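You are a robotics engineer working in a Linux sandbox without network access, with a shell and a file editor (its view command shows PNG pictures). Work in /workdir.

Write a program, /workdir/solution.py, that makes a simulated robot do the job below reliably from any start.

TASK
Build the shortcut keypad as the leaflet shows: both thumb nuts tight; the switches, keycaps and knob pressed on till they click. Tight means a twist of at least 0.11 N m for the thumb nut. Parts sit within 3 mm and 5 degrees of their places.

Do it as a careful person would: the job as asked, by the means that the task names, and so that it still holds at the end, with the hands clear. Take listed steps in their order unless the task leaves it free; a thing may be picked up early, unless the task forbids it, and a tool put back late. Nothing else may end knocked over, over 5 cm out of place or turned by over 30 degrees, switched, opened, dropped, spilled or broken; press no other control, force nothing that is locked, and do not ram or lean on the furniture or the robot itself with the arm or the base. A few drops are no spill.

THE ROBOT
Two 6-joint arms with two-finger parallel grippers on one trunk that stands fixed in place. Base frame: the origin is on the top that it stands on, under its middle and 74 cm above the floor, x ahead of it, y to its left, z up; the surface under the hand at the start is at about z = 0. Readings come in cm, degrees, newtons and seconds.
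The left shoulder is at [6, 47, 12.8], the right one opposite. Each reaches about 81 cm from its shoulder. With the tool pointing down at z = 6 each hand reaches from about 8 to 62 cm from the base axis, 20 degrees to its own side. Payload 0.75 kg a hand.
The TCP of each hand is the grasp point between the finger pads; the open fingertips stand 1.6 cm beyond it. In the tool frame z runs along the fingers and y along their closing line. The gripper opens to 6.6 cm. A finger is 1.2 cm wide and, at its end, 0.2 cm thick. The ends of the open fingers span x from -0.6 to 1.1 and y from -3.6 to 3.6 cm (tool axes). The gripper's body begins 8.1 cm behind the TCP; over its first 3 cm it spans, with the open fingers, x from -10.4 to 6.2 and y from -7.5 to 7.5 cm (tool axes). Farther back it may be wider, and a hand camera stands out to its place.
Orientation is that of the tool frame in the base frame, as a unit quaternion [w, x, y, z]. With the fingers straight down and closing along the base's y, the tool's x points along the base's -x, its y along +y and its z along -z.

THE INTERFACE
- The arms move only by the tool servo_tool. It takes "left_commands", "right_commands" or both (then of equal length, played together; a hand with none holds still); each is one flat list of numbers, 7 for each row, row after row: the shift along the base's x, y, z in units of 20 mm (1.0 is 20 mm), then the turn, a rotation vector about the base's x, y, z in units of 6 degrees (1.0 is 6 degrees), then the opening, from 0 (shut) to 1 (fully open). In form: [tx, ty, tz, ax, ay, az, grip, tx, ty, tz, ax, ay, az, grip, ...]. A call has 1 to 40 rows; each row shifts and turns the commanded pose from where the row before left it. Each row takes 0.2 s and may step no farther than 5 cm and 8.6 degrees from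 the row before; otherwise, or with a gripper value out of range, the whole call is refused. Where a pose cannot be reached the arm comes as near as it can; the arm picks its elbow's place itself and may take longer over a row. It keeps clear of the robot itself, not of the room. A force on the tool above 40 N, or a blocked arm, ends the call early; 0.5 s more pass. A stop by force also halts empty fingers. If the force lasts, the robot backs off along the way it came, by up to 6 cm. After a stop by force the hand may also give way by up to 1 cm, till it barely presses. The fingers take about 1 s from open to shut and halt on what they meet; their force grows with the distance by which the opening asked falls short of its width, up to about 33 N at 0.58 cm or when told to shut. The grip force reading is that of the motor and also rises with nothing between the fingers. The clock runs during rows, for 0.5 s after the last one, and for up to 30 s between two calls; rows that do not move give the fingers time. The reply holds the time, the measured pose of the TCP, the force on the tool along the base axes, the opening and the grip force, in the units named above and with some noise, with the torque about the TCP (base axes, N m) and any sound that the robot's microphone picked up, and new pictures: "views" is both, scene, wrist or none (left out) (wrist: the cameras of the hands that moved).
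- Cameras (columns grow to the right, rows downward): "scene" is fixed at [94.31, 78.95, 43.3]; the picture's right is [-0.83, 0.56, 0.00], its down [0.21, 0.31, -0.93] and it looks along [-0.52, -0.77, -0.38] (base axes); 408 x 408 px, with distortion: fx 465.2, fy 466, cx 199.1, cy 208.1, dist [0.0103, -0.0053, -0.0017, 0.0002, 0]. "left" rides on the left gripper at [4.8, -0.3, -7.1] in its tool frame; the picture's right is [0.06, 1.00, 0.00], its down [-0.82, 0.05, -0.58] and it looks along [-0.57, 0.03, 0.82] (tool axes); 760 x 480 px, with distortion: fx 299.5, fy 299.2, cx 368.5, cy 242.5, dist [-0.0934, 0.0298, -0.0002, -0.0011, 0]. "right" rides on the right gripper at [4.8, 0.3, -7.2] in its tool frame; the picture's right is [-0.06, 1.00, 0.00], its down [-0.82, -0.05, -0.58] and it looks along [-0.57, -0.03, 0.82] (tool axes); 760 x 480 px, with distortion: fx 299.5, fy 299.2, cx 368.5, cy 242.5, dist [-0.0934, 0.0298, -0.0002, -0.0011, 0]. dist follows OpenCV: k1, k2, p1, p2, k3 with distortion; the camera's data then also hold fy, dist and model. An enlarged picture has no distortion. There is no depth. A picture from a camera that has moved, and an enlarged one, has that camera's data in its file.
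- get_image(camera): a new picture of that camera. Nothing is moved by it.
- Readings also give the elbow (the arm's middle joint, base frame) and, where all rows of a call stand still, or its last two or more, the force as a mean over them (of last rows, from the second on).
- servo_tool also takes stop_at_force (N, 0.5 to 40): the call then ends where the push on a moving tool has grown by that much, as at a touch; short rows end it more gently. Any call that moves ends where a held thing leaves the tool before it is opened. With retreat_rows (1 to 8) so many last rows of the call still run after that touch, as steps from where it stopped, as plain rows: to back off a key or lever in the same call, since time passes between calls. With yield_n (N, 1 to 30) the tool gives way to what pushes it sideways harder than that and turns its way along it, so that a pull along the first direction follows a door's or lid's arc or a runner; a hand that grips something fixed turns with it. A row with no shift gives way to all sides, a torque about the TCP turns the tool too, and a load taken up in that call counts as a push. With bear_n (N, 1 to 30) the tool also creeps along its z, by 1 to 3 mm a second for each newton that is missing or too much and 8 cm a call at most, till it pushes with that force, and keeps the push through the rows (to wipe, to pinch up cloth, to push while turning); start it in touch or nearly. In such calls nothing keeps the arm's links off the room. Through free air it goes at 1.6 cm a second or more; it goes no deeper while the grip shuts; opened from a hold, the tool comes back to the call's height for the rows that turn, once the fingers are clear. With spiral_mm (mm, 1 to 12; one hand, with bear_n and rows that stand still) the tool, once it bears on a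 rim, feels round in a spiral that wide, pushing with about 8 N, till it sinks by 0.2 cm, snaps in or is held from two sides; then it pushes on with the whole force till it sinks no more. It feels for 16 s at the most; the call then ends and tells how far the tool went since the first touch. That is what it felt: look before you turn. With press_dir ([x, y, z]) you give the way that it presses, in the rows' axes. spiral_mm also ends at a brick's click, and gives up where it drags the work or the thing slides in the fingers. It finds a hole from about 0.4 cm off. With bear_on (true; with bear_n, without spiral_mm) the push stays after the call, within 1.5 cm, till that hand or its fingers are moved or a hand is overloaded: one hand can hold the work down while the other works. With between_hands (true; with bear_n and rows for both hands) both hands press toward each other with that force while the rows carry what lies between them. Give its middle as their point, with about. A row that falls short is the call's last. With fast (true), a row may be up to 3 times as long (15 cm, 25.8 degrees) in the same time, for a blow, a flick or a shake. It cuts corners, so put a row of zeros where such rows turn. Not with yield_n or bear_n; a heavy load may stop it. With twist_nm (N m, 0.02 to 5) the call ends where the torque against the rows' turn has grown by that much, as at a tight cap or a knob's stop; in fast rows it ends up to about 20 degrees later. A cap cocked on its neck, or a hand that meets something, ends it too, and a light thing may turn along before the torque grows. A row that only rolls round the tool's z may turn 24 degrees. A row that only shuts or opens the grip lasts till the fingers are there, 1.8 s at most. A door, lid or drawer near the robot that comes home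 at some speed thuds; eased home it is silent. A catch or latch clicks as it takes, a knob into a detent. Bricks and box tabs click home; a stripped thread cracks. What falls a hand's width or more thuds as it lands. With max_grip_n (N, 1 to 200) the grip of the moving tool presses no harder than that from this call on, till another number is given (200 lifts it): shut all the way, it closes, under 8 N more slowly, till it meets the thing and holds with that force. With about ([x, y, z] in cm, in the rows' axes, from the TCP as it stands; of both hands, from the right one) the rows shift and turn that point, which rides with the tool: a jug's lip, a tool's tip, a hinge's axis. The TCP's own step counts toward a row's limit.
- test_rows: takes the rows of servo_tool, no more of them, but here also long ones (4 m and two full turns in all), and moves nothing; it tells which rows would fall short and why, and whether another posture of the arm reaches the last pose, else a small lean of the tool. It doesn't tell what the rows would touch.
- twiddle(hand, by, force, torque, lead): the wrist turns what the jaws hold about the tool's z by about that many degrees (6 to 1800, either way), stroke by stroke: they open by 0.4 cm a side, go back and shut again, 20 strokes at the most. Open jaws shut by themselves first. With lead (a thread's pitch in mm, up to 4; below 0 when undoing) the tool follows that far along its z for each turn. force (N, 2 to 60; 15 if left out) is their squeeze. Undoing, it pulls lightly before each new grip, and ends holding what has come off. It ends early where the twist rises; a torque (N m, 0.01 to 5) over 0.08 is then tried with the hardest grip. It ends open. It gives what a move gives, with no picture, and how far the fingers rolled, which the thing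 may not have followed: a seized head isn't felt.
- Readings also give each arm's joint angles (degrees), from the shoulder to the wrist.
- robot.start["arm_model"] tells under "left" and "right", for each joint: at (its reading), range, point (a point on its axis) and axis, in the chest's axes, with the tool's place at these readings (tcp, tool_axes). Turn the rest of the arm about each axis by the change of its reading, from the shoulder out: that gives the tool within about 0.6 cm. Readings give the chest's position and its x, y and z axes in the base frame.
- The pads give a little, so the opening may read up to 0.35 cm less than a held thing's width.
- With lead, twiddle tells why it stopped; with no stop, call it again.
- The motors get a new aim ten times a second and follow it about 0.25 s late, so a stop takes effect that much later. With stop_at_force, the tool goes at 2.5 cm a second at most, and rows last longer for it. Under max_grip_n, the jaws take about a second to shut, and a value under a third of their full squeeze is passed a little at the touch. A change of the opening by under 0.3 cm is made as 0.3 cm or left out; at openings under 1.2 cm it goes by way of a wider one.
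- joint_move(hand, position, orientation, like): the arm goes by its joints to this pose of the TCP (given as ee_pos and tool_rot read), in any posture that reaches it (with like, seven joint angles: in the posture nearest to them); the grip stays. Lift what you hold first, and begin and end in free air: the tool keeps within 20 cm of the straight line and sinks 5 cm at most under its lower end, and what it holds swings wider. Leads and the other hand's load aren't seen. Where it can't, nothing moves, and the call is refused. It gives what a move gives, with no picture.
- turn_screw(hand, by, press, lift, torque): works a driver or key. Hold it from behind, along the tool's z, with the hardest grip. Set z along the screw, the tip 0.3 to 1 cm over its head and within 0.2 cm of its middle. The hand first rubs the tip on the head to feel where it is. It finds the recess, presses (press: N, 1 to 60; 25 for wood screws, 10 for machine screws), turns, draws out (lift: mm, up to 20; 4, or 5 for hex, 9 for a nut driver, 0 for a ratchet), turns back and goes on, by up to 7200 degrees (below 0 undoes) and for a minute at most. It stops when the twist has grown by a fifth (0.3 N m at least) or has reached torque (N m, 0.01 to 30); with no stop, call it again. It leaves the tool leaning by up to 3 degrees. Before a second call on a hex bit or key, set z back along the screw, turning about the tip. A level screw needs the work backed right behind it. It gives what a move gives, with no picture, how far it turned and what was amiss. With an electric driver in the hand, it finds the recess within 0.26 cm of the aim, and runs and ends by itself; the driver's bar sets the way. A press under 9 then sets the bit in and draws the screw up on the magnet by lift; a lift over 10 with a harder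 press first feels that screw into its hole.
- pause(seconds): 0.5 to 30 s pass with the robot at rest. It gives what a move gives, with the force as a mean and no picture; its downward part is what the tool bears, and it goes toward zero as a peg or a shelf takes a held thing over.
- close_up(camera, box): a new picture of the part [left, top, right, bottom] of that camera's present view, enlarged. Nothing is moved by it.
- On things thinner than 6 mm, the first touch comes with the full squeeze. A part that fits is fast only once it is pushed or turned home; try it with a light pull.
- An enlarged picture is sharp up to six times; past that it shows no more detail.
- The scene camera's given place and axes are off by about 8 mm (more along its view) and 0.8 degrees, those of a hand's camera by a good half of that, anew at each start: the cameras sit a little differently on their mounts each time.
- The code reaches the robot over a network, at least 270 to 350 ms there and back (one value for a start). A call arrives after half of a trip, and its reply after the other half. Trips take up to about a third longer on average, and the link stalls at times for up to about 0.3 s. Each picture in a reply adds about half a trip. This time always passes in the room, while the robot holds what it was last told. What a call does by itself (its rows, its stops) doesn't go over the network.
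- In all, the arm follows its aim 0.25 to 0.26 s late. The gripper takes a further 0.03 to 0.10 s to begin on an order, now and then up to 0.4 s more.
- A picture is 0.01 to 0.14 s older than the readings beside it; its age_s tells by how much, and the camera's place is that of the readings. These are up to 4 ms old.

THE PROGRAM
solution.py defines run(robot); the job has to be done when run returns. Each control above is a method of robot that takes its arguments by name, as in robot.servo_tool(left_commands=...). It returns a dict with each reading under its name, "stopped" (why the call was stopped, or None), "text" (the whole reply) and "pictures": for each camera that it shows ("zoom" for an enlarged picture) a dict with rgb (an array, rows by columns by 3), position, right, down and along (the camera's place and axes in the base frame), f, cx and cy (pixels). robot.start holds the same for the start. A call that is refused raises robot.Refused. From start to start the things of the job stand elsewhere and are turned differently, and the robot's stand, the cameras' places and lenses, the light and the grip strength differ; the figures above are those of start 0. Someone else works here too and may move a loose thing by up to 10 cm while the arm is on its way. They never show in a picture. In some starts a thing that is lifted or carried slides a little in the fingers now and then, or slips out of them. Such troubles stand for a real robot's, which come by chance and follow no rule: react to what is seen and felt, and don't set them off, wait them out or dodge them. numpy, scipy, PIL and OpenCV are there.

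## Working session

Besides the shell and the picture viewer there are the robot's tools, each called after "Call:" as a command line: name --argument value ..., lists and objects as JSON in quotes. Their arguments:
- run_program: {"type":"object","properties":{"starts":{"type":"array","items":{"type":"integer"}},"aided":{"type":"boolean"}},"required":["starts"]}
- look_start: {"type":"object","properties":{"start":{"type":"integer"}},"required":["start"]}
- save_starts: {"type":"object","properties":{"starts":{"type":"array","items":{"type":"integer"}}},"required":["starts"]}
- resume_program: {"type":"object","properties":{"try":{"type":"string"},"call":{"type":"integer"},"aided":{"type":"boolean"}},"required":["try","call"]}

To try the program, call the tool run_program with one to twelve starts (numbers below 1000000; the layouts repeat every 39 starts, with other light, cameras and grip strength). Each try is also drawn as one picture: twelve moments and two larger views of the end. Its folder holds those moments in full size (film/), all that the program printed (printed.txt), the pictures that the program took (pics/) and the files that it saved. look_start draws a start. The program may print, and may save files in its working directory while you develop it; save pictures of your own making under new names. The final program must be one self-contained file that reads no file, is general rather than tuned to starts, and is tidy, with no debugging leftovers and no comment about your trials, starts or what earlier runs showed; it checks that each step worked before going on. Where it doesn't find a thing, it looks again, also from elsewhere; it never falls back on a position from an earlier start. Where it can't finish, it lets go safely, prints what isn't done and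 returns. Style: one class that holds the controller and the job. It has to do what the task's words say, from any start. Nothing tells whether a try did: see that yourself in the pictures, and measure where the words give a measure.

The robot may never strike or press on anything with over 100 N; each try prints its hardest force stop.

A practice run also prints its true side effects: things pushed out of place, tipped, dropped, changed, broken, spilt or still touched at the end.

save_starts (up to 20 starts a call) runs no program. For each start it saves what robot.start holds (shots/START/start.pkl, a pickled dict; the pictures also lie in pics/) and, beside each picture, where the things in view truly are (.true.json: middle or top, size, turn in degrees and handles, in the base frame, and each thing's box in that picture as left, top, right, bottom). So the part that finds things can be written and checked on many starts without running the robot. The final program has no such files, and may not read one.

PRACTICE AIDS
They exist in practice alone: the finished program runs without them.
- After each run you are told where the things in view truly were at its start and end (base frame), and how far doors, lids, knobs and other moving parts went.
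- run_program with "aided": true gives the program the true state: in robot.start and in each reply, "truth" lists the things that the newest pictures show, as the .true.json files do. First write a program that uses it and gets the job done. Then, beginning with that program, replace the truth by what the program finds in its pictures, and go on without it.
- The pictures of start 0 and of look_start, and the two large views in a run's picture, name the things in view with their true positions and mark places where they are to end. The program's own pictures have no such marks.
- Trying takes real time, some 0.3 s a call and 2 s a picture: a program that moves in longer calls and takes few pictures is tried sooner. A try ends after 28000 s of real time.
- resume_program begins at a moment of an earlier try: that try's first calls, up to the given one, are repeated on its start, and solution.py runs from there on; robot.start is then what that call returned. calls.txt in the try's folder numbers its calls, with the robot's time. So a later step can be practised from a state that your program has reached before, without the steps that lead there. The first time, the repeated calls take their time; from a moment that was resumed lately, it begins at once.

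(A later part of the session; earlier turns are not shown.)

```bash
cd /workdir; sed -n 1,420p src/f_job.py
```

```text
    # ------------------------------------------------------------ finding things

    def body(self):
        """The case with the long part that lies uppermost in it, covered here and there by the small parts."""
        layers = [(SHAPES[name] if name in ('board', 'plate') else hiding(SHAPES[name]), flat(x, y, PARTS[name].seat))
                  for name, x, y in self.mounted]
        return alone('case') + layers[:3][-1:] + layers[3:]

    def placed(self, group):
        return [(shape, self.case @ at) for shape, at in group]

    def fittings(self):
        """The small parts that are mounted, as they stand in the room."""
        return self.placed(self.body()[2:])

    def lookouts(self, arm, target, yaw):
        """Up to four poses from which a hand's camera sees all round a point, the first looking toward about yaw."""
        poses = []
        for aside in (0, -35, 35, -70, 70, -110, 110, -145, 145, 180):
            options = [pinching(carry(flat(*target[:2], 0, yaw + aside), (-back, 0, LOOKOUT_HEIGHT)), yaw + aside, tilt)
                       for back, tilt in ((3, 20), (8, 20), (8, 0), (13, 0), (19, 0), (25, 0))]
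            poses += [option for option in options if self.spare(arm, option) > 1.5][:1]
        return poses[:4]

    def best_match(self, view, group, spots, spread):
        """Of some scanned spots, the place where the picture confirms most of a large thing, or None."""
        fits = [self.locate(view, group, spot, spread, restarts=10) for spot in spots[:5]]
        found = max(fits, key=lambda found: found.share ** 2 * found.count, default=None)
        sure = found and found.count > 60 and found.share > (0.6 if found.count > 180 else 0.72) and max(found.doubt[:2]) < 0.5
        return levelled(found.place, 0) if sure else None

    def spot_large(self, view, group, near, radius):
        """Scans a picture for a large thing on the bench and levels the hand by it. Gives its place, or None."""
        spots = scan(view, group, near[:3, 3], radius, np.arange(-60, 61, 6) + yaw_of(near), 1.0)
        spots = [spot for spot in spots if off_leaflet(self.leaflet, spot[:3, 3]) > 0 or self.left.tray is None]
        place = self.best_match(view, group, spots, (1.5, 1.5, 0.7, 3, 3, 6))
        if place is not None:
            found = self.level(view, group, place, 1.5)
            return levelled(found.place, 0) if found.levelled else None
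        return None

    def find_large(self, arm, title, group, near, yaw):
        self.make_way_for(arm)
        arm.grip = 1.0
        for lookout in self.lookouts(arm, near[:3, 3], yaw):
            self.travel(arm, lookout, LOOKOUT_HEIGHT)
            place = self.spot_large(self.look(arm), group, near, 22)
            if place is not None:
                return place
        raise LookupError(f'the {title} is nowhere to be seen')

    def find_case(self):
        arm = min(self.arms.values(), key=lambda arm: norm(arm.shoulder - self.case[:3, 3]))
        self.case = self.find_large(arm, 'case', self.body(), self.case, -70 * arm.side)
        self.case_lost = False

    def find_leaflet(self):
        for x, y in ((36, 17), (36, 27), (33, 20)):
            self.travel(self.left, pinching((x, y, LOOKOUT_HEIGHT + 2), 0, 28), LOOKOUT_HEIGHT)
            view = self.look(self.left)
            self.level(view, alone('tray'), self.left.tray)
            spots = scan(view, alone('leaflet'), (x - 6, y, 0), 16, np.arange(60, 121, 5), 1.0)
            place = self.best_match(view, alone('leaflet'), spots, (1, 1, 0.1, 0.7, 0.7, 3))
            if place is not None:
                return place
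        raise LookupError('the leaflet is nowhere to be seen')

    def square_up(self, arm):
        """Corrects a hand's heading by how far its tray seems to shift when the hand moves."""
        start = self.tool(arm)
        self.move(arm, pose(flat(yaw=self.heading(arm, start))[:3, 0] * -14) @ start)
        found = self.level(self.look(arm), alone('tray'), arm.tray, 1.0)
        way, slip = (self.tool(arm) - start)[:3, 3], (found.place - arm.tray)[:3, 3]
        angle = np.cross(way, slip)[2] / (way @ way)
        if found.levelled and abs(angle) < 0.15 and abs(way @ slip) < 0.06 * (way @ way):
            arm.twist[2] += angle
            arm.tray = levelled(self.tool(arm) @ inv(arm.eye) @ found.pose, 0)

    def survey(self):
        """Finds the trays, the leaflet and the case: roughly with the fixed camera, then well with the hands."""
        scene = view_of(self.robot.start['pictures']['scene'])

        def roughly(name, y):
            spots = scan(scene, alone(name), (48, y, 0), 24, np.arange(42, 139, 6), 1.0)
            return spots[0] if spots else flat(48, y, 0, 90)

        self.case = roughly('case', 0)
        for arm in (self.right, self.left):
            arm.tray = self.find_large(arm, 'tray', alone('tray'), roughly('tray', 28 * arm.side), 90 * arm.side)
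            self.square_up(arm)
        self.leaflet = self.find_leaflet()
        self.find_case()

    def is_on_case(self, point):
        return (np.abs(carry(inv(self.case), point)[:2]) < (10.2, 2.7)).all()

    def rest_height(self, name, point):
        """How high a loose part's underside lies at a point: on a tray, on the case or on the bench."""
        if self.is_on_case(point):
            return PLATE_TOP if len(self.mounted) >= 3 else PARTS[name].seat
        return PARTS[name].rest if any(off_tray(arm.tray, point) < 0 for arm in self.arms.values()) else 0.0

    def spot_part(self, view, name, near, radius):
        """Scans a picture for a loose part. Of several alike, gives the nearest to the point scanned about."""
        part, places = PARTS[name], []
        long, reference = part.period > 90, yaw_of(view.arm.tray)
        yaws = reference + (np.arange(-60, 61, 5) if long else (-30, 0, 30) if part.period else np.zeros(1))
        hidden = self.placed(self.body()) if near[2] < 1.5 and not long else self.fittings()
        for spot in scan(view, alone(name), near, radius, yaws, 0.6 if long else 0.35):
            spread = (0.6, 0.6, 0.3, 1, 1, 3 if long else 15 if part.period else 0.01)
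            found = self.locate(view, alone(name), spot, spread, hidden)
            if is_part(view, name, found) and off_leaflet(self.leaflet, found.place[:3, 3]) > 1:
                height = self.rest_height(name, found.place[:3, 3])
                eye, seen = view.pose[:3, 3], found.place[:3, 3]
                yaw = reference + wrap(yaw_of(found.place) - reference, part.period or 1e-9)
                place = flat(*(eye + (seen - eye) * (height - eye[2]) / (seen - eye)[2]), yaw)
                rank = norm(place[:2, 3] - near[:2]) if name in ('switch', 'nut') else -found.share * found.count
                if all(norm((self.case @ flat(x, y) - place)[:2, 3]) > 1.6 for other, x, y in self.mounted if other == name):
                    places.append((rank, place))
        return min(places, key=lambda option: option[0])[1] if places else None

    def find_part(self, arm, name):
        """Looks for a loose part where the last one was lost, if one was, and on and about the hand's tray."""
        self.make_way_for(arm)
        if self.stray_seen:
            self.stray_seen = False
            return self.stray
        arm.grip, searches = 1.0, []
        if self.stray is not None:
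            searches = [(self.stray[:3, 3], lookout) for lookout in self.lookouts(arm, self.stray[:3, 3], 90 * arm.side)[:3]]
        searches += [(None, lookout) for lookout in self.lookouts(arm, arm.tray[:3, 3], 90 * arm.side)]
        self.stray = None
        for stray, lookout in searches:
            self.travel(arm, lookout, LOOKOUT_HEIGHT - 4)
            view = self.look(arm)
            if stray is None:
                found = self.level(view, alone('tray'), arm.tray, 1.5)
                place = levelled(found.place, 0) if found.levelled else self.spot_large(view, alone('tray'), arm.tray, 14)
                arm.tray = arm.tray if place is None else place
            middles = [(*arm.tray[:2, 3], PARTS[name].rest)] if stray is None else [
                (*stray[:2], height) for height in (self.rest_height(name, self.case[:3, 3]), 0.2)]
            for middle in middles:
                place = self.spot_part(view, name, np.array(middle), 22 if stray is None else 15)
                if place is not None:
                    return place
        raise LookupError(f'no loose {PARTS[name].title} is to be seen')

    def inspect(self, arm, name, place, slack, view=None):
        """Measures a part near its expected place, with an enlarged picture if it is small."""
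        part, view = PARTS[name], view or self.look(arm)
        swing = 0.01 if not part.period else 3 if part.period > 90 else 6
        found = self.locate(view, alone(name), place, (slack, slack, 0.3, 1, 1, swing), self.fittings())
        if part.top and found.share > 0.5:
            view = self.look(arm, found.place[:3, 3], 7.5)
            found = self.locate(view, alone(name), found.place, (0.1, 0.1, 0.3, 0.7, 0.7, swing / 2), self.fittings())
        if found.share < 0.5:
            raise LookupError(f'the {part.title} is not where it was expected')
        return found.place

    def refit_load(self, view, slack):
        """Finds the held part between the fingers, where it may have slid or swung."""
        arm, load = view.arm, view.arm.load
        part = PARTS[load.name]
        spread = np.array([slack, 0.05, slack, 1, 12 * slack, 1 if part.period else 0.01])
        guess = arm.eye @ load.at
        search = 2 * slack * view.lens[0, 0] / norm(guess[:3, 3])
        found = fit(view, alone(load.name), guess, spread, view.blockers, search, (12, 8, 5, 3, 2.5, 2))
        if found.share > 0.45:
            load.at = inv(arm.eye) @ found.pose
        return found.share > 0.45

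    def check_load(self, view, slack):
        if not (self.refit_load(view, slack) or self.refit_load(view, 0.7)):
            raise RuntimeError(f'the {PARTS[view.arm.load.name].title} sits askew in the fingers')

    def sight(self, arm, slack, extra=()):
        """Measures the case, and the held part above it, in one picture."""
        view = self.look(arm)
        if arm.load:
            self.check_load(view, 0.15)
            view.blockers.append((SHAPES[arm.load.name], arm.eye @ arm.load.at))
        for allowed in (slack, 2.0):
            found = self.level(view, self.body() + list(extra), self.case, allowed)
            if found.share > 0.55 and found.count > 25:
                self.case = levelled(found.place, 0)
                return view
        self.case_lost = True
        raise LookupError('the case is not where it was expected')

    # ------------------------------------------------------------ bringing the case within reach

    def best_tilt(self, arm, places, points, yaw, tilts):
        """The most that an arm has to spare at all of some points on the case, with any one of some tilts."""
        return np.max([np.min([self.spare(arm, places @ pinching(point, yaw, tilt)) for point in points], 0).clip(None, 3.5)
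                       - 0.03 * (tilt - tilts[0]) for tilt in tilts], 0)

    def spare_round(self, arm, places, stud, yaws):
        """What an upright hand has to spare over a stud while it faces each of these ways."""
        spots = np.broadcast_to(np.eye(4), places.shape).copy()
        spots[..., :3, 3] = (places @ flat(*stud, 2.8))[..., :3, 3]
        return np.array([self.spare(arm, spots @ pinching((0, 0, 0), yaw, 0, ROLL_AXIS)) for yaw in yaws])

    def nut_options(self, places, stud):
        """(spare, the hand that turns the nut, x): with an x, the left hand passes the nut on by way of the plate there."""
        def placing(arm, point, tilt):
            return self.spare(arm, places @ pinching((*point, PLATE_TOP + 2), 0, tilt)) + 0.5

        strokes = {name: minimum_filter1d(self.spare_round(arm, places, stud, range(0, 360, 30)), 6, axis=0, mode='wrap').max(0)
                   for name, arm in self.arms.items()}
        direct = placing(self.left, stud, SMALL_TILTS[-1])
        options = [(np.minimum(strokes[name], direct).clip(None, 3.5) - 0.1 * (arm is self.right), arm, None)
                   for name, arm in self.arms.items()]
        for x in (3.0, 0.6, -1.8, -4.2):
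            passed = [placing(self.left, (x, 0), SMALL_TILTS[-1]), placing(self.right, (x, 0), 0), placing(self.right, stud, 0)]
            options.append((np.min([strokes['right'], *passed], 0).clip(None, 3.5) - 0.5, self.right, x))
        return options

    def comfort(self, places, stage):
        """What the arms have to spare for a stage of the work, with the case at these places."""
        if stage == LAYING:
            return self.best_tilt(self.right, places, ((0, 0, 1), (0, -4, 5), (0, 4, 5)), 180, LONG_TILTS)
        if stage < KEYING:
            return np.max([option[0] for option in self.nut_options(places, STUDS[stage - 1])], 0)
        points = ((KEYS['red'], 0, 2.5), (KEYS['red'] - 1, 0, CARRY_HEIGHT), (DIAL, 0, 3))
        return np.minimum(self.best_tilt(self.left, places, points, 0, SMALL_TILTS[:2]),
                          self.best_tilt(self.left, places, points, 0, SMALL_TILTS[2:]))

    def gaps(self, places):
        """How far the case stays from the leaflet and the end of the work area, and from the trays."""
        rim = spread_out(places, CASE_RIM)
        bounds = np.minimum(off_leaflet(self.leaflet, rim), self.left.tray[1, 3] + 11 - rim[..., 1])
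        return bounds.min(-1), np.min([off_tray(arm.tray, rim).min(-1) for arm in self.arms.values()], 0)

    def case_grips(self, stage):
        """(arm, x, grasp) for the ways to hold the case. Once it is screwed together the left hand may lift it by its middle."""
        holds = [(arm, x, tilt) for arm in self.arms.values() for x, tilt in ((2.5, 18), (4.5, 18), (6.5, 20), (8, 25))]
        holds += [(self.left, 0, 20)] * (stage == KEYING)
        return [(arm, x, pinching((arm.side * x, 0, PARTS['case'].pinch), 90 - 90 * arm.side, tilt)) for arm, x, tilt in holds]

    def route(self, stage):
        """The places that lead the case to where it suits a stage best, and at which of them it has to be aloft."""
        places = bench_grid(self.leaflet)
        bounds, trays = self.gaps(places)
        apart = norm(places[..., :2, 3] - self.case[:2, 3], axis=-1) + 10 * norm(places[..., :2, 0] - self.case[:2, 0], axis=-1)
        start = np.unravel_index(apart.argmin(), apart.shape)
        aloft, reach = trays < min(0.7, trays[start]), np.full(apart.shape, -np.inf)
        for arm, x, grasp in self.case_grips(stage):
            free = (bounds >= min(0.7, bounds[start])) & (~aloft | (x == 0))
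            reach[free] = np.maximum(reach[free], self.spare(arm, places[free] @ grasp))
        skew, gap = np.abs(BENCH_TURNS).clip(None, 45), np.minimum(bounds, trays)
        cramp = (np.clip(2.5 - np.array([bounds, trays, reach]), 0, 2.5) ** 2).sum(0) - 0.3 * trays.clip(None, 0)
        costs = travel_costs(np.where(reach > -0.5, 1 + skew / 15 + cramp, np.inf), start)
        cells = np.argwhere(np.isfinite(costs) & (gap > 1) | (costs == 0))
        price = (costs + 40 * np.maximum(2 - gap, 0) ** 2 + skew)[tuple(cells.T)]
        for later in range(stage, KEYING + 1):
            lack = np.maximum(3 - self.comfort(places[tuple(cells.T)], later), 0)
            price += 100 * lack ** 2 if later == stage else np.minimum(12 * lack ** 2, 40)
            order = np.argsort(price)[:2000]
            cells, price = cells[order], price[order]
        way = way_to(costs, cells[0])
        return places[way], aloft[way]

    def bring_case(self, stage):
        """Moves the case till the arms can do this stage of the work on it with ease."""
        enough = 0.5 if stage == self.stage else 2.2
        for _ in range(5):
            now = self.comfort(self.case, stage)
            if now > enough:
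                break
            way, aloft = self.route(stage)
            leg = self.choose_leg(way, aloft, stage)
            if leg is None or self.comfort(way[-1], stage) < now + 0.7:
                break
            self.shift_case(*leg)
        if self.comfort(self.case, stage) < -0.5:
            raise RuntimeError('there is no room to work on the case')
        self.stage = stage

    def choose_leg(self, way, aloft, stage):
        """The hold that takes the case farthest along a way: (arm, grasp, the places it gets through, how high)."""
        options = []
        for arm, x, grasp in self.case_grips(stage):
            spare = self.spare(arm, way @ grasp)
            count = np.argmin([*((spare > min(spare[0] - 0.5, -0.5)) & (~aloft | (x == 0))), False])
            count = np.flatnonzero(~aloft[:count]).max(initial=0) + 1
            if count > 1 and spare[0] > -0.5:
                merit = count + 60 * min(spare[0] - 1.2, 0) + min(spare[:count].min(), 2) - 0.2 * x
                options.append((merit, arm, grasp, way[:count], 3.5 if aloft[:count].any() else 0.3))
        return max(options, key=lambda option: option[0])[1:] if options else None

    def shift_case(self, arm, grasp, way, height):
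        """Slides or carries the case along a way."""
        self.make_way_for(arm)
        arm.grip, expected = 1.0, self.case
        for above in (8, 4):
            self.travel(arm, raised(self.case, above) @ grasp, 8)
            self.sight(arm, 1.0)
        if norm(between(expected, self.case)[:3]) > 2.5:
            return
        self.settle(arm, raised(self.case, 2.2) @ grasp, 0.2, height=0.4)
        self.settle(arm, self.case @ grasp, 0.2, 3, height=0.25)
        self.clasp(arm, 'case', self.case)
        self.settle(arm, raised(self.case, height) @ inv(arm.load.at), 0.4, 3, height=0.5)
        for last in way[::-1][:-1:6][::-1]:
            self.move(arm, raised(last, height) @ inv(arm.load.at), pace=1.5)
            self.case = levelled(self.tool(arm) @ arm.load.at, 0)
        self.settle(arm, raised(last, 0.2) @ inv(arm.load.at), 0.3, 2, height=0.5)
        self.move(arm, raised(last, -0.1) @ inv(arm.load.at), pace=1, touching=True)
        self.case = levelled(self.tool(arm) @ arm.load.at, 0)
        self.release(arm, 6)
        self.sight(arm, 1.0)

    # ------------------------------------------------------------ taking and leaving parts

    def choose_grasp(self, arm, name, place, seats):
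        """The tool's pose in a part's frame that suits both where the part lies and where it goes."""
        part, options = PARTS[name], []
        ways = [(180, tilt) for tilt in LONG_TILTS] if part.period > 90 else [(0, tilt) for tilt in SMALL_TILTS] + [(180, 0)]
        for yaw, tilt in ways:
            dip = 0 if part.period > 90 else 0.4 * np.sin(np.radians(tilt))
            tips = max(part.pinch + dip, 0.2 - place[2, 3])
            grasp = pinching(UP * tips, yaw, tilt)
            spare = min(self.spare(arm, frame @ grasp) for frame in (place, raised(place, 5), *seats))
            outward = arm.side * (carry(place @ grasp, (-10.4, 0, -8.1))[1] - arm.tray[1, 3]) - 13
            options.append((min(spare, 3) - 0.03 * tilt - 0.1 * (yaw > 0) - 0.1 * max(outward, 0), grasp))
        return max(options, key=lambda option: option[0])[1]

    def clasp(self, arm, name, place):
        self.set_opening(arm, 0)
        arm.load = Record(name=name, at=inv(self.tool(arm)) @ place, source=place)
        if not self.is_holding(arm):
            raise RuntimeError(f'the fingers missed the {PARTS[name].title}')

    def release(self, arm, rise):
        """Opens the fingers a little wider than what they hold and lifts them clear."""
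        load, arm.load = arm.load, None
        self.set_opening(arm, PARTS[load.name].width + 1.2)
        self.move(arm, raised(self.tool(arm), rise))

    def pick(self, arm, name, place, grasp):
        """Closes in on a part, measuring it on the way down, takes it and lifts it."""
        part, rest = PARTS[name], place[2, 3]
        arm.grip = min((part.width + 1.3) / FULL_OPENING, 1)
        for height, slack in ((5, 0.8), (2, 0.4)):
            self.travel(arm, raised(place, height) @ grasp, CARRY_HEIGHT)
            view = self.look(arm)
            if name in ('board', 'plate'):
                self.level(view, alone(name), place, slack)
            elif self.is_on_case(place[:3, 3]):
                self.level(view, self.body(), self.case, 1.0, [(SHAPES[name], place)])
            elif height > 2:
                self.level(view, alone('tray'), arm.tray, 1.0)
            seen = self.inspect(arm, name, place, slack, view)
            place = levelled(seen, seen[2, 3] if part.top else rest)
        if part.period > 90:
            self.settle(arm, raised(place, 1.4) @ grasp, 0.15, 3, height=0.3)
        self.settle(arm, place @ grasp, 0.12, 5, height=0.1)
        self.clasp(arm, name, place)
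        arm.load.at[1, 3] = 0
        self.move(arm, raised(place, 4.5) @ grasp)
        self.check_load(self.look(arm, (self.tool(arm) @ arm.load.at)[:3, 3], 7.5) if part.top else self.look(arm), 0.2)

    def set_down(self, arm, place):
        """Stands the held part on a level spot and lets go of it."""
        self.travel(arm, raised(place, 0.7) @ inv(arm.load.at), CARRY_HEIGHT + 0.5)
        self.settle(arm, raised(place, 0.5) @ inv(arm.load.at), 0.15, 3, height=0.2)
        self.move(arm, raised(place, -0.15) @ inv(arm.load.at), pace=1, touching=True)
        self.release(arm, 4)

    def recover(self):
        """After a setback: lays a part that is still held back where it came from, and lifts the hands clear."""
        for arm in self.arms.values():
            try:
                if arm.load and arm.load.name != 'case':
                    if self.is_holding(arm):
                        self.stray = arm.load.source
                        self.set_down(arm, arm.load.source)
                    else:
                        self.stray = self.tool(arm) @ arm.load.at
            except SETBACKS as setback:
                print(f'Then {setback}.')
            try:
                if arm.load:
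                    self.release(arm, 2)
                if not arm.parked:
                    self.move(arm, raised(self.tool(arm), max(10 - self.tool(arm)[2, 3], 0)))
            except SETBACKS as setback:
                print(f'Then {setback}.')

    # ------------------------------------------------------------ mounting parts

    def over(self, arm, seat, height, offset=(0, 0)):
        """The tool pose that holds its part above a seat on the case."""
        return self.case @ flat(*offset, height) @ seat @ inv(arm.load.at)

    def bring_over(self, arm, seat):
        """Carries a small part to just above its seat, measuring both on the way down."""
        self.travel(arm, self.over(arm, seat, CARRY_HEIGHT), CARRY_HEIGHT)
        self.sight(arm, 1.0)
        self.move(arm, self.over(arm, seat, PARTS[arm.load.name].hover + 0.7))
        self.sight(arm, 0.3)

    def sinks(self, arm, goal, limit):
        """Lowers the held part, and tells whether it got below a height."""
        self.move(arm, goal, pace=1, touching=True)
        return (self.tool(arm) @ arm.load.at)[2, 3] < limit

    def lower_on(self, arm, seat, span=1.0):
        """Lowers the held part till it has found its stud, hole or stem, feeling round about while it is blocked.

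        A round part swings unseen in the fingers each time that it is blocked, so it gets few tries on one grip.
        """
        part = PARTS[arm.load.name]
        depths = [(part.probe, part.blocked)] + [(part.seat - 0.05, part.seat + 0.45)] * (part.period > 90)
        for offset in [(0, 0), *islice(self.probes, len(PROBES) if part.period else 3)]:
            self.settle(arm, self.over(arm, seat, part.hover, offset), 0.05 + 0.002 * span, 10, span, 0.12)
            if all(self.sinks(arm, self.over(arm, seat, aim, offset), limit) for aim, limit in depths):
                return offset
            self.move(arm, self.over(arm, seat, part.hover + 0.6, offset))
            if part.period > 90:
```

```bash
cd /workdir; sed -n '421,900p' src/f_job.py
```

```text
                self.check_load(self.look(arm), 0.4)
            else:
                self.sight(arm, 0.3)
        raise RuntimeError(f'the {part.title} does not go onto its seat')

    def is_seated(self, arm, name, seat, height):
        """Tells from a picture whether a part sits so high on its seat; if not, notes where it is."""
        part, view = PARTS[name], self.look(arm)
        place = self.case @ raised(seat, height)
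        case = self.level(view, alone('case') if part.period > 90 else self.body(), self.case, 0.5, [(SHAPES[name], place)])
        if case.share > 0.55 and case.count > 25:
            self.case = levelled(case.place, 0)
            place = self.case @ raised(seat, height)
        if part.top:
            view = self.look(arm, place[:3, 3], 7.5)
        hidden = self.placed(self.body()) if name == 'weight' else self.fittings()
        found = self.locate(view, alone(name), place, (0.3, 0.3, 0.4, 3, 3, 3 if part.period else 0.01), hidden)
        miss = between(place, found.place)
        seated = (found.share > 0.45 and norm(miss[:3]) < 0.3 and np.degrees(norm(miss[3:])) < 5
                  and (name != 'weight' or miss[2] < 0.1))
        self.stray_seen = not seated and found.share > 0.8
        self.stray = None if seated else levelled(found.place, found.place[2, 3]) if self.stray_seen else place
        return seated

    def lay_in(self, name):
        """Lays the weight in its pocket, or the board or the plate over the studs, which they hide from above."""
        arm, part, seat = self.right, PARTS[name], np.eye(4)
        place = self.find_part(arm, name)
        self.pick(arm, name, place, self.choose_grasp(arm, name, place, [self.case @ flat(0, y, 5.5) for y in (-4, 4)]))
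        sightings = []
        for side, height in ((0, 6), (0, 2.3)) if name == 'weight' else ((-4, 5.5), (-4, 3.5), (4, 3.5)):
            self.travel(arm, self.over(arm, seat, height, (0, side)), 5)
            self.sight(arm, 1.0)
            sightings.append(self.case)
        if name == 'weight':
            self.settle(arm, self.over(arm, seat, part.hover), 0.045, 20, 5.5, 0.18)
        else:
            self.case = stepped(sightings[1], between(*sightings[1:]) / 2)
            self.travel(arm, self.over(arm, seat, part.hover + 1), 5)
            self.check_load(self.look(arm), 0.15)
            self.lower_on(arm, seat, 8.6)
        self.release(arm, 5)
        if not self.is_seated(arm, name, seat, part.seat):
            raise RuntimeError(f'the {part.title} is not in its place')

    def press_on(self, name, x):
        """Sets a switch, a keycap or the knob on its seat and presses till it clicks."""
        arm, part, seat = self.left, PARTS[name], flat(x)
        place = self.find_part(arm, name)
        grasp = self.choose_grasp(arm, name, place, [self.case @ flat(x, 0, z) for z in (part.seat, CARRY_HEIGHT)])
        self.pick(arm, name, place, grasp)
        self.bring_over(arm, seat)
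        self.clicked = False
        offset = self.lower_on(arm, seat)
        self.push(arm, self.over(arm, seat, part.seat, offset), (0, 0.3, 0.6))
        self.release(arm, 2.5)
        for _ in range(2):
            if not self.clicked:
                self.press_with_tips(arm, part, x, grasp)
        self.move(arm, raised(self.tool(arm), 1.5))
        if not (self.is_seated(arm, name, seat, part.seat) or self.clicked):
            raise RuntimeError(f'the {part.title} is not in its place')
        self.stray, self.stray_seen = None, False
        return self.clicked

    def push(self, arm, level, depths):
        """Aims ever deeper below a pose, which presses ever harder, till there is a click or the push is firm."""
        for depth in depths:
            if self.clicked or self.reply[arm.name + '_contact_force'][2] > 31:
                break
            self.move(arm, raised(level, -depth), pace=1, touching=True)

    def press_with_tips(self, arm, part, x, grasp):
        self.set_opening(arm, 0)
        tilt = lean_of(grasp)
        top = pinching((x, 0, part.seat + part.top), yaw_of(grasp @ pose(rotation=DOWN)), tilt, PAD_MIDDLE - 0.35 * (tilt > 5))
        self.move(arm, raised(self.case @ top, 1.5))
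        self.sight(arm, 0.3)
        self.settle(arm, raised(self.case @ top, 0.8), 0.08, 8, height=0.2)
        self.push(arm, self.case @ top, np.arange(0.3, 1.9, 0.25))
        self.move(arm, raised(self.case @ top, 2.5))

    def start_nut(self, stud, x):
        """Sets a nut on a stud, where its thread catches. With an x, the left hand passes it to the right one there."""
        arm, seat = self.left, flat(*stud)
        place = self.find_part(arm, 'nut')
        spot = seat if x is None else flat(x)
        self.pick(arm, 'nut', place, self.choose_grasp(arm, 'nut', place, [self.case @ raised(spot, z) for z in (3, CARRY_HEIGHT)]))
        if x is not None:
            self.travel(arm, self.over(arm, spot, CARRY_HEIGHT - 1), CARRY_HEIGHT)
            self.sight(arm, 1.0)
            self.set_down(arm, self.case @ raised(spot, PLATE_TOP))
            self.stray = self.case @ raised(spot, PLATE_TOP)
            arm, grasp = self.right, pinching(UP * 0.5, 0)
            self.make_way_for(arm)
            self.travel(arm, self.case @ raised(spot, PLATE_TOP + 5) @ grasp, CARRY_HEIGHT + 2)
            self.sight(arm, 1.0, [(SHAPES['nut'], raised(spot, PLATE_TOP))])
            self.pick(arm, 'nut', self.case @ raised(spot, PLATE_TOP), grasp)
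            self.stray = None
        self.bring_over(arm, seat)
        self.lower_on(arm, seat)
        self.release(arm, 4)
        if not self.is_seated(arm, 'nut', seat, THREAD_START):
            raise RuntimeError('the thumb nut has not caught on its stud')

    def stroke_for(self, arm, stud):
        """The way that a hand faces at the start of its longest free stroke on a stud, and that stroke's angle."""
        yaws = self.heading(arm, self.case @ flat(*stud)) + np.arange(150, -151, -10)
        spare = self.spare_round(arm, self.case, stud, yaws)
        runs, _ = label(spare > min(2, minimum_filter1d(spare, 13, mode='constant', cval=-99).max()) - 0.01)
        longest = yaws[runs == np.bincount(runs)[1:].argmax() + 1]
        return longest[0], longest[0] - longest[-1]

    def nut_on(self, stud):
        """A started nut in the case's frame, as far down as its turns have brought it."""
        return SHAPES['nut'], flat(*stud, max(THREAD_START - NUT_PITCH * self.started[stud] / 360, PLATE_TOP))

    def regrip_nut(self, arm, stud):
        """Opens, rolls back, takes the nut anew and bears on it, so that the case stays put. Gives the stroke's angle."""
        arm.load = None
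        self.set_opening(arm, 3.6)
        yaw, stroke = self.stroke_for(arm, stud)
        heading = self.heading(arm, self.tool(arm))
        back = wrap(yaw - heading) - wrap(yaw_of(self.tool(arm) @ pose(rotation=DOWN)) - heading)
        if abs(back) > 5:
            self.move(arm, raised(self.tool(arm), max(PLATE_TOP + FINGERTIP + 1 - self.tool(arm)[2, 3], 0.3)))
            self.roll(arm, -back, 24)
        self.sight(arm, 0.4, [self.nut_on(stud)])
        self.settle(arm, pinching(carry(self.case, (*stud, 2.9)), yaw, 0, ROLL_AXIS), 0.12, 5, height=0.12)
        self.clasp(arm, 'nut', self.case @ flat(*stud, PLATE_TOP))
        arm.load = None
        self.move(arm, raised(self.tool(arm), -0.2), touching=True)
        return stroke

    def twist(self, arm):
        """The torque with which the nut resists the wrist, in N m."""
        return -np.dot(self.reply[arm.name + '_moment'], self.read(arm)[:3, 2])

    def screw_on(self, stud):
        """Starts a nut on a stud, runs it down stroke by stroke and makes it tight."""
        _, arm, x = max(self.nut_options(self.case, stud), key=lambda option: option[0])
        if stud not in self.started:
            self.start_nut(stud, x)
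            self.started[stud] = 0.0
        self.make_way_for(arm)
        arm.grip = 3.6 / FULL_OPENING
        self.travel(arm, pinching(carry(self.case, (*stud, 6.5)), self.stroke_for(arm, stud)[0], 0, ROLL_AXIS), CARRY_HEIGHT + 1)
        self.sight(arm, 1.0, [self.nut_on(stud)])
        while self.started[stud] < 4000:
            stroke = self.regrip_nut(arm, stud)
            if self.started[stud] + stroke < FREE_RUN:
                self.started[stud] += self.roll(arm, stroke, 24, NUT_PITCH, twist_nm=0.1)
                if self.reply['stopped']:
                    self.started[stud] = FREE_RUN
            elif self.snug_up(arm, stud, stroke):
                self.set_opening(arm, 4)
                self.move(arm, raised(self.tool(arm), 4))
                if not self.is_seated(arm, 'nut', flat(*stud), PLATE_TOP):
                    raise RuntimeError('the thumb nut is not down on the plate')
                return
        raise RuntimeError('the thumb nut does not get tight')

    def snug_up(self, arm, stud, stroke):
        """Turns a nut in short steps, and in shorter ones once it resists. Tells whether the twist got high enough."""
        twists = [0.0, 0.0]
        while stroke > 0 and np.mean(twists[-2:]) < SNUG_TWIST and sum(twist > SEAT_TWIST for twist in twists) < 8:
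            step = 4 if twists[-1] > SEAT_TWIST else 15
            self.started[stud] += self.roll(arm, step, step, NUT_PITCH) if twists[-1] < SNUG_TWIST + 0.04 else 0
            twists.append(self.twist(arm))
            stroke -= step
        return np.mean(twists[-2:]) > SNUG_TWIST - 0.04

    # ------------------------------------------------------------ the job

    def mount(self, name, x, y):
        """One step of the leaflet, begun anew after a setback."""
        self.probes = cycle(PROBES)
        for _ in range(8):
            try:
                if self.case_lost:
                    self.find_case()
                if name == 'nut':
                    self.bring_case(1 + STUDS.index((x, y)))
                    self.screw_on((x, y))
                elif PARTS[name].top:
                    self.bring_case(KEYING)
                    if not self.press_on(name, x):
                        print(f'The {PARTS[name].title} is pressed home firmly, but no click was heard.')
                else:
                    self.bring_case(LAYING)
                    self.lay_in(name)
                self.mounted.append((name, x, y))
                return
            except SETBACKS as setback:
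                print(f'Setback with the {PARTS[name].title}: {setback}.')
                self.recover()
        raise RuntimeError(f'the {PARTS[name].title} could not be mounted')

    def build(self):
        try:
            if self.case is None:
                self.survey()
            for step in STEPS[len(self.mounted):]:
                self.mount(*step)
            print('The keypad is built.')
        except SETBACKS as failure:
            self.recover()
            missing = ', '.join(PARTS[name].title for name, _, _ in STEPS[len(self.mounted):])
            print(f'Stopped, as {failure}. Not mounted: {missing}.')
        for arm in self.arms.values():
            try:
                self.park(arm)
            except SETBACKS as setback:
                print(f'The {arm.name} hand could not be parked: {setback}.')


def run(robot):
    KeypadBuilder(robot).build()
```

```bash
cd /workdir; cat src/b_shapes.py; cat src/c_vision.py | sed -n 1,225p
```

```text
# ---------------------------------------------------------------- shapes: lists of convex solids and flat marks

def oblong(length, width, z, x=0.0, y=0.0):
    return np.array([(x + a * length / 2, y + b * width / 2, z) for a, b in ((1, 1), (-1, 1), (-1, -1), (1, -1))])


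def circle(diameter, z, x=0.0, y=0.0, sides=24):
    angle = (np.arange(sides) + 0.5) * 2 * np.pi / sides
    return np.c_[x + diameter / 2 * np.cos(angle), y + diameter / 2 * np.sin(angle), np.full(sides, float(z))]


def rounded(length, width, radius, z):
    corner = circle(2 * radius, z, sides=16)
    return corner + np.sign(corner) * (length / 2 - radius, width / 2 - radius, 0)


def solid(paint, *rings, creases=False, hollow=False, silent=False, rough=0.0):
    """The hull of some rings, from which the true surface departs by rough.

    Each edge holds its ends, its two faces' normals and a point on its inner side.
    """
    points = np.vstack(rings)
    hull = ConvexHull(points)
    normals = hull.equations[:, :3]
    edges = [(*points[np.delete(corners, k)], normals[i], normals[j], points.mean(0))
             for i, (corners, neighbours) in enumerate(zip(hull.simplices, hull.neighbors))
             for k, j in enumerate(neighbours) if i < j and normals[i] @ normals[j] < 0.9999]
    return Record(paint=paint, planes=np.unique(hull.equations.round(5), axis=0), points=points, creases=creases,
                  hollow=hollow, rough=rough, edges=np.array(edges)[:0 if silent else None])


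def block(paint, xs, ys, zs, **options):
    return solid(paint, [(x, y, z) for x in xs for y in ys for z in zs], **options)


def mark(paint, ring, hole=False, creases=False):
    middle = ring.mean(0)
    edges = [(a, b, UP, UP * creases, a + b - middle if hole else middle) for a, b in zip(ring, np.roll(ring, -1, 0))]
    return Record(paint=paint, planes=None, points=ring, creases=creases, rough=0.0, edges=np.array(edges))


STUDS = ((8.6, 0.5), (-8.6, 0.5))
KEYS = dict(red=-5.4, yellow=-3.0, green=-0.6, blue=1.8)
KEY_PITCH, DIAL = 2.4, 5.08
STUD_TOP, PLATE_TOP, TRAY_FLOOR = 3.2, 2.3, 0.45


def case_shape():
    pieces = [block('purple', (-10.18, 10.18), (-2.685, 2.685), (0.2, 0.45))]
    for x, y in STUDS:
        end = np.sign(x)
        pieces += [block('purple', (end * 9.81, end * 10.18), (-2.685, 2.685), (0.2, 1.8), creases=True),
                   block('purple', (end * 5.56, end * 5.87), (-1.15, 1.15), (0.45, 1), creases=True),
                   solid('purple', circle(1.4, 0.45, x, y, 12), circle(1.4, 1.6, x, y, 12)),
                   solid('grey', *(circle(d, z, x, y, 12) for d, z in ((0.62, 1.6), (0.62, 2.98), (0.38, STUD_TOP))))]
        for side in (-1, 1):
            pieces += [block('purple', (end * 1.61, end * 9.81), (side * 2.315, side * 2.685), (0.2, 1.8), creases=True),
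                       block('purple', (end * 3.61, end * 5.56), (side * 0.84, side * 1.15), (0.45, 1), creases=True)]
    return pieces


def board_shape():
    return [block('green', (-9.58, 9.58), (-2.13, 2.13), (0, 0.16)),
            *(mark('green', circle(0.69, 0.16, x, y, 12), hole=True) for x, y in STUDS),
            *(mark('green', circle(0.3, 0.16, x, 0, 8), hole=True) for x in KEYS.values()),
            solid('grey', oblong(1.2, 1.2, 0.16, DIAL), oblong(1.2, 1.2, 0.9, DIAL), silent=True),
            solid('grey', circle(0.6, 0.9, DIAL, 0, 12), circle(0.6, 1.78, DIAL, 0, 12), silent=True)]


def plate_shape():
    return [block('white', (-10.2, 10.2), (-2.695, 2.695), (0, 0.5), silent=True), mark('white', oblong(20.4, 5.39, 0.5)),
            *(mark('white', oblong(1.425, 1.425, 0.5, x), hole=True) for x in (*KEYS.values(), DIAL)),
            *(mark('white', circle(0.68, 0.5, x, y, 12), hole=True) for x, y in STUDS)]


def finger_shape(side):
    """One finger about its inner face: the blade that shows as an outline, and the knuckle that only hides things."""
    blade = np.vstack([oblong(1.0, 0.175, 1.6, 0.333, 0.08), oblong(4.96, 2.61, -5.4, -0.29, 2.025)])
    knuckle = [(x, y, z) for x in (-3, 2.3) for y, z in ((1.3, -1.2), (4, -2), (5, -7), (1.3, -7))]
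    return [solid('dark', blade * (1, side, 1)), solid('dark', np.multiply(knuckle, (1, side, 1)), silent=True)]


FINGERS = {side: finger_shape(side) for side in (-1, 1)}
SHAPES = dict(
    case=case_shape(), board=board_shape(), plate=plate_shape(),
    weight=[solid('brass', oblong(11, 1.6, 0), oblong(11, 1.6, 0.94), oblong(10.88, 1.48, 1.0))],
    tray=[solid('grey', rounded(23.4, 21.4, 1.27, 0), rounded(24, 22, 1.27, 1.16), hollow=True)],
    leaflet=[solid('grey', oblong(42, 19.3, 0, -21, 9.65), oblong(42, 0.2, 26.5, -21, 13.6))],
    nut=[solid('dark', circle(2.42, 0), circle(2.42, 1.29), rough=0.07)],
    knob=[solid('orange', circle(2.38, 0), circle(2.38, 1.59), circle(2.06, 1.7))],
    switch=[solid('dark', oblong(1.35, 1.35, 0), oblong(1.35, 1.35, 0.5)),
            solid('dark', oblong(1.558, 1.558, 0.5), oblong(1.558, 1.558, 0.834), oblong(1.243, 1.243, 1.105), creases=True),
            mark('red', oblong(0.72, 0.72, 1.13)), block('red', (-0.2, 0.2), (-0.2, 0.2), (1.1, 1.5), silent=True)],
    **{colour: [solid(colour, oblong(1.766, 1.766, 0), oblong(1.766, 1.766, 0.79), oblong(1.446, 1.446, 1.172), creases=True)]
       for colour in KEYS})


def hiding(shape):
    """A shape that covers what lies behind it but has no outline of its own to be fitted."""
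    return [Record(**{**vars(piece), 'edges': piece.edges[:0]}) for piece in shape]


def jaws(tool, opening):
    return [(shape, tool @ flat(0, side * opening / 2)) for side, shape in FINGERS.items()]


# ---------------------------------------------------------------- pictures

HUES = dict(purple=(268, 30, 0.37), green=(140, 35, 0.37), red=(0, 17, 0.5), yellow=(47, 14, 0.7), blue=(200, 25, 0.4),
            orange=(26, 12, 0.75), brass=(40, 22, 0.75))


def view_of(picture):
    rgb = cv2.GaussianBlur(picture['rgb'].astype(np.float32) / 255, (0, 0), 0.7)
    lens = np.array([[picture['f'], 0, picture['cx']], [0, picture.get('fy', picture['f']), picture['cy']], [0, 0, 1]])
    axes = Rotation.from_matrix(np.transpose([picture['right'], picture['down'], picture['along']])).as_matrix()
    return Record(rgb=rgb, hsv=cv2.cvtColor(rgb, cv2.COLOR_RGB2HSV), lens=lens, size=np.array(rgb.shape[1::-1]), maps={}, blockers=[],
                  dist=np.array(picture.get('dist', np.zeros(5)), float), pose=pose(picture['position'], axes))


def likeness(paint, hsv):
    """Grows by about one from the surroundings to a surface of this paint."""
    hue, saturation, value = np.moveaxis(hsv, -1, 0)
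    if paint in HUES:
        middle, span, vivid = HUES[paint]
        return (np.clip(2.5 - 1.5 * np.abs(wrap(hue - middle)) / span, 0, 1)
                * np.clip((saturation - 0.22) / (vivid - 0.22), 0, 1) * np.clip(value / 0.06 - 1, 0, 1))
    if paint == 'dark':
        return -1.4 * np.log(value + 0.03)
    if paint == 'grey':
        return np.clip((0.36 - saturation) / 0.15, 0, 1) * np.clip(value / 0.1 - 1, 0, 1)
    return 2 * np.log(value * (1 - saturation) + 0.05)


def paint_map(view, paint):
    if paint not in view.maps:
        view.maps[paint] = likeness(paint, view.hsv).astype(np.float32)
    return view.maps[paint]


def project(view, points):
    """Pixels of points given in the camera's frame."""
    x, y = (points[:, :2] / np.maximum(points[:, 2:], 0.3)).T
    k1, k2, p1, p2, k3 = view.dist
    r = np.minimum(x * x + y * y, 4)
    scale = 1 + r * (k1 + r * (k2 + r * k3))
    bent = np.c_[x * scale + 2 * p1 * x * y + p2 * (r + 2 * x * x), y * scale + p1 * (r + 2 * y * y) + 2 * p2 * x * y]
    return bent * np.diag(view.lens)[:2] + view.lens[:2, 2]


def rays(view, pixels):
    pixels = np.asarray(pixels, float).reshape(-1, 1, 2)
    plain = cv2.undistortPointsIter(pixels, view.lens, view.dist, None, None, (cv2.TERM_CRITERIA_COUNT, 12, 0))[:, 0]
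    return np.c_[plain, np.ones(len(plain))]


def in_frame(view, pixels, border=4):
    return (pixels > border).all(-1) & (pixels < view.size - 1 - border).all(-1)


def lookup(image, pixels):
    pixels = pixels.astype(np.float32)
    return cv2.remap(image, pixels[..., 0], pixels[..., 1], cv2.INTER_LINEAR, borderMode=cv2.BORDER_REPLICATE)


def first_hits(directions, bodies):
    """Depth, body number and paint of the first solid that each ray from the camera meets."""
    depth, owner = np.full(len(directions), np.inf), np.full(len(directions), -1)
    paint = np.full(len(directions), '', 'U8')
    for index, (shape, place) in enumerate(bodies):
        local, eye = directions @ place[:3, :3], inv(place)[:3, 3]
        for piece in shape:
            if piece.planes is not None:
                slope = piece.planes[:, :3] @ local.T + 1e-12
                reach = -(piece.planes[:, :3] @ eye + piece.planes[:, 3])[:, None] / slope
                enter, leave = np.where(slope < 0, reach, 0).max(0), np.where(slope > 0, reach, np.inf).min(0)
                surface = leave if piece.hollow else enter
                hit = (enter < leave) & (surface < depth)
                depth[hit], owner[hit], paint[hit] = surface[hit], index, piece.paint
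    return depth, owner, paint


def outline(view, bodies, others, spacing=5.0):
    """Points along the visible edges of some bodies, with their pixels and outward normals in the picture."""
    parts = []
    for index, (shape, place) in enumerate(bodies):
        eye = inv(place)[:3, 3]
        for piece in shape:
            start, end, first, second, inner = piece.edges.transpose(1, 0, 2)
            front = [((eye - start) * normal).sum(1) > 0 for normal in (first, second)]
            crease = front[0] & front[1] & piece.creases & ((first * second).sum(1) < 0.95)
            use = (front[0] != front[1]) | crease
            start, end, inner = (carry(place, points[use]) for points in (start, end, inner))
            count = np.clip(norm(project(view, start) - project(view, end), axis=1) / spacing, 1, 80).astype(int)
            k = np.repeat(np.arange(len(start)), count)
            share = (np.arange(len(k)) - np.repeat(np.cumsum(count) - count, count) + 0.5) / count[k]
            parts.append((start[k] + share[:, None] * (end - start)[k], (end - start)[k], inner[k], crease[use][k],
                          *(np.full(len(k), value) for value in (index, piece.planes is None, piece.paint, piece.rough))))
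    columns = [np.concatenate(column) for column in zip(*parts)]
    shown = (columns[0][:, 2] > 1) & in_frame(view, project(view, columns[0]))
    if not shown.any():
        return None
    point, along, inner, crease, owner, marked, paint, rough = (column[shown] for column in columns)
    at = project(view, point)
    tangent = project(view, point + 1e-3 * along) - at
    normal = tangent[:, ::-1] * (1, -1) / (norm(tangent, axis=1, keepdims=True) + 1e-12)
    normal *= np.sign(((at - project(view, point + 1e-3 * (inner - point))) * normal).sum(1))[:, None]
    hits = first_hits(rays(view, np.vstack([at - 2.5 * normal, at, at + 3 * normal])), [*bodies, *others])
    depth, whose, seen = (hit.reshape(3, -1) for hit in hits)
    free = depth > point[:, 2] - 0.05
    keep = free[1] & (whose[0] == owner) & (free[2] | (whose[2] == owner))
    keep &= crease | marked | ((seen[0] == paint) & (seen[2] != paint))
    if not (keep & ~crease).any():
        return None
    return Record(point=point[keep], at=at[keep], normal=normal[keep], paint=paint[keep], crease=crease[keep],
                  slop=(rough * view.lens[0, 0] / point[:, 2])[keep])


def painted(view, samples, pixels):
    found = np.zeros(pixels.shape[:-1], np.float32)
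    for paint in set(samples.paint):
        rows = samples.paint == paint
        found[rows] = lookup(paint_map(view, paint), pixels[rows])
    return found


def best_shift(view, samples, reach):
    """The shift of a whole outline that best puts its paints inside it and other colours outside."""
    grid = np.arange(-20, 21) * reach / 20
    shifts = np.stack(np.meshgrid(grid, grid), -1).reshape(-1, 2)
    at, gap = samples.at[:, None] + shifts, (2 + reach / 12) * samples.normal[:, None]
    score = np.clip(painted(view, samples, at - gap) - painted(view, samples, at + gap), -1, 1)[~samples.crease].mean(0)
    score = cv2.GaussianBlur(score.reshape(41, 41), (0, 0), 1).ravel()
    return shifts[np.argmax(score - 0.04 * (shifts ** 2).sum(1) / reach ** 2)]


def edge_offsets(view, samples, reach):
    """For each outline point: how far along its normal the picture shows a fitting edge, and how clearly."""
    steps = np.arange(-reach - 2.5, reach + 2.51, 0.5)
    at = samples.at[:, None] + steps[:, None] * samples.normal[:, None]
    aside = 1.5 * samples.normal[:, None, ::-1] * (1, -1)
    rgb = sum(lookup(view.rgb, at + k * aside) for k in (-1, 0, 1)) / 3
    like = painted(view, samples, at)
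    slope = norm(rgb[:, 6:-2] - rgb[:, 2:-6], axis=2)
    middle = slope[:, 1:-1]
    drop = np.where(samples.crease[:, None], 0.5 * (reach < 5), np.minimum(like[:, :-10] - like[:, 10:], 1))
    peaks = (middle >= slope[:, :-2]) & (middle > slope[:, 2:])
    score = np.sqrt(middle) * drop * peaks * (1 - 0.5 * (steps[5:-5] / reach) ** 2)
    best, rows = score.argmax(1), np.arange(len(score))
    before, peak, after = (slope[rows, best + k] for k in range(3))
    offset = steps[5 + best] + 0.25 * np.clip((before - after) / (before - 2 * peak + after - 1e-9), -1, 1)
    return offset, np.clip(score[rows, best] / 0.2, 0, 1) * (score[rows, best] > 0.04)


def fit(view, group, guess, spread, others=(), search=0, reaches=(12, 8, 5, 3, 2.5, 2), prior=None):
    """Lays a rigid group of (shape, place) onto the picture's edges; all poses are in the camera's frame.

    spread tells how far the prior may be off, in cm and degrees along the group's axes. The result's share is the
    part of the outline that the picture confirms.
    """
    prior = guess if prior is None else prior
    stiffness = np.diag(1 / np.r_[spread[:3], np.radians(spread[3:])] ** 2)
    place = guess
    for reach in (0,) * bool(search) + tuple(reaches):
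        samples = outline(view, [(shape, place @ at) for shape, at in group], others)
        if samples is None:
            return Record(pose=guess, share=0.0, count=0, samples=None)
        if reach:
            offset, trust = edge_offsets(view, samples, reach + round(np.median(samples.slop)))
        else:
            offset, trust = samples.normal @ best_shift(view, samples, search), np.ones(len(samples.at))
        goal, local = samples.at + offset[:, None] * samples.normal, carry(inv(place), samples.point)
        scale, softening = (max(reach / 3, 0.6) + samples.slop, 2 if reach < 5 else 1) if reach else (4, 0)

        def miss(frame):
            return ((project(view, carry(frame, local)) - goal) * samples.normal).sum(1)

        for _ in range(4):
            errors = miss(place)
            slopes = np.transpose([(miss(stepped(place, change)) - errors) / 1e-4 for change in np.eye(6) * 1e-4])
            weight = trust / (1 + (errors / scale) ** 2) ** softening / (2 * scale) ** 2
            curvature = slopes.T * weight @ slopes + stiffness
            pull = slopes.T @ (weight * errors) + stiffness @ between(prior, place)
            place = stepped(place, -np.linalg.solve(curvature, pull))
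    samples.good = (trust > 0) & (np.abs(miss(place)) < 1.2 + samples.slop)
    return Record(pose=place, share=samples.good[~samples.crease].mean(), count=int(samples.good.sum()), samples=samples,
                  doubt=np.sqrt(np.diag(inv(curvature))))


def clear_of_fingers(view):
    """A picture that is 1 wherever the camera sees past its own fingers."""
    if 'clear' not in view.maps:
        clear = np.ones(view.size[::-1], np.float32)
        for shape, place in view.blockers:
            for piece in shape:
                points = carry(place, np.linspace(piece.points[:, None], piece.points, 8).reshape(-1, 3))
                pixels = project(view, points[(norm(points[:, :2], axis=1) < 2 * points[:, 2])])
                if len(pixels):
                    cv2.fillConvexPoly(clear, cv2.convexHull(pixels.astype(np.int32)), 0)
        view.maps['clear'] = clear
    return view.maps['clear']


def scan(view, group, middle, radius, yaws, step):
    """Slides a group's outline over a level patch of the room. Gives the few places that suit it best."""
    to_camera, rows = inv(view.pose), []
    grid = np.stack(np.meshgrid(*[np.arange(-7, 8) * step] * 2, [0]), -1).reshape(-1, 3)
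    count = np.ceil(radius / step / 15 - 0.5)
    for tile in product(*[np.arange(-count, count + 1) * 15 * step] * 2, [0]):
        for yaw in yaws:
            centre = np.add(middle, tile)
            samples = outline(view, [(shape, to_camera @ flat(*centre, yaw) @ at) for shape, at in group], [], 4)
            if samples is None:
                continue
            use = np.flatnonzero(~samples.crease)
            use = use[::len(use) // 70 + 1]
            probes, normal = Record(paint=samples.paint[use]), samples.normal[use, None]
            points = samples.point[use, None] + grid @ to_camera[:3, :3].T
            at = project(view, points.reshape(-1, 3)).reshape(len(use), -1, 2)
            gap = normal * (1.5 + np.abs(((at - samples.at[use, None]) * normal).sum(2)).max(1) / 18)[:, None, None]
            seen = lookup(clear_of_fingers(view), at + gap) * lookup(clear_of_fingers(view), at - gap) * in_frame(view, at)
            contrast = np.clip(painted(view, probes, at - gap) - painted(view, probes, at + gap), -1, 1)
            score = (contrast * seen).sum(0) / np.maximum(seen.sum(0), max(0.7 * len(use), 20))
            rows.append(np.c_[score, centre + grid, np.full(len(grid), yaw)])
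    rows, spots = np.vstack([np.zeros((0, 5)), *rows]), []
    rows = rows[(rows[:, 0] > 0.12) & (norm(rows[:, 1:4] - middle, axis=1) < radius)]
    while len(rows) and len(spots) < 7:
        best = rows[rows[:, 0].argmax()]
        spots.append(flat(*best[1:]))
        rows = rows[norm(rows[:, 1:3] - best[1:3], axis=1) > 6 * step]
    return spots
```

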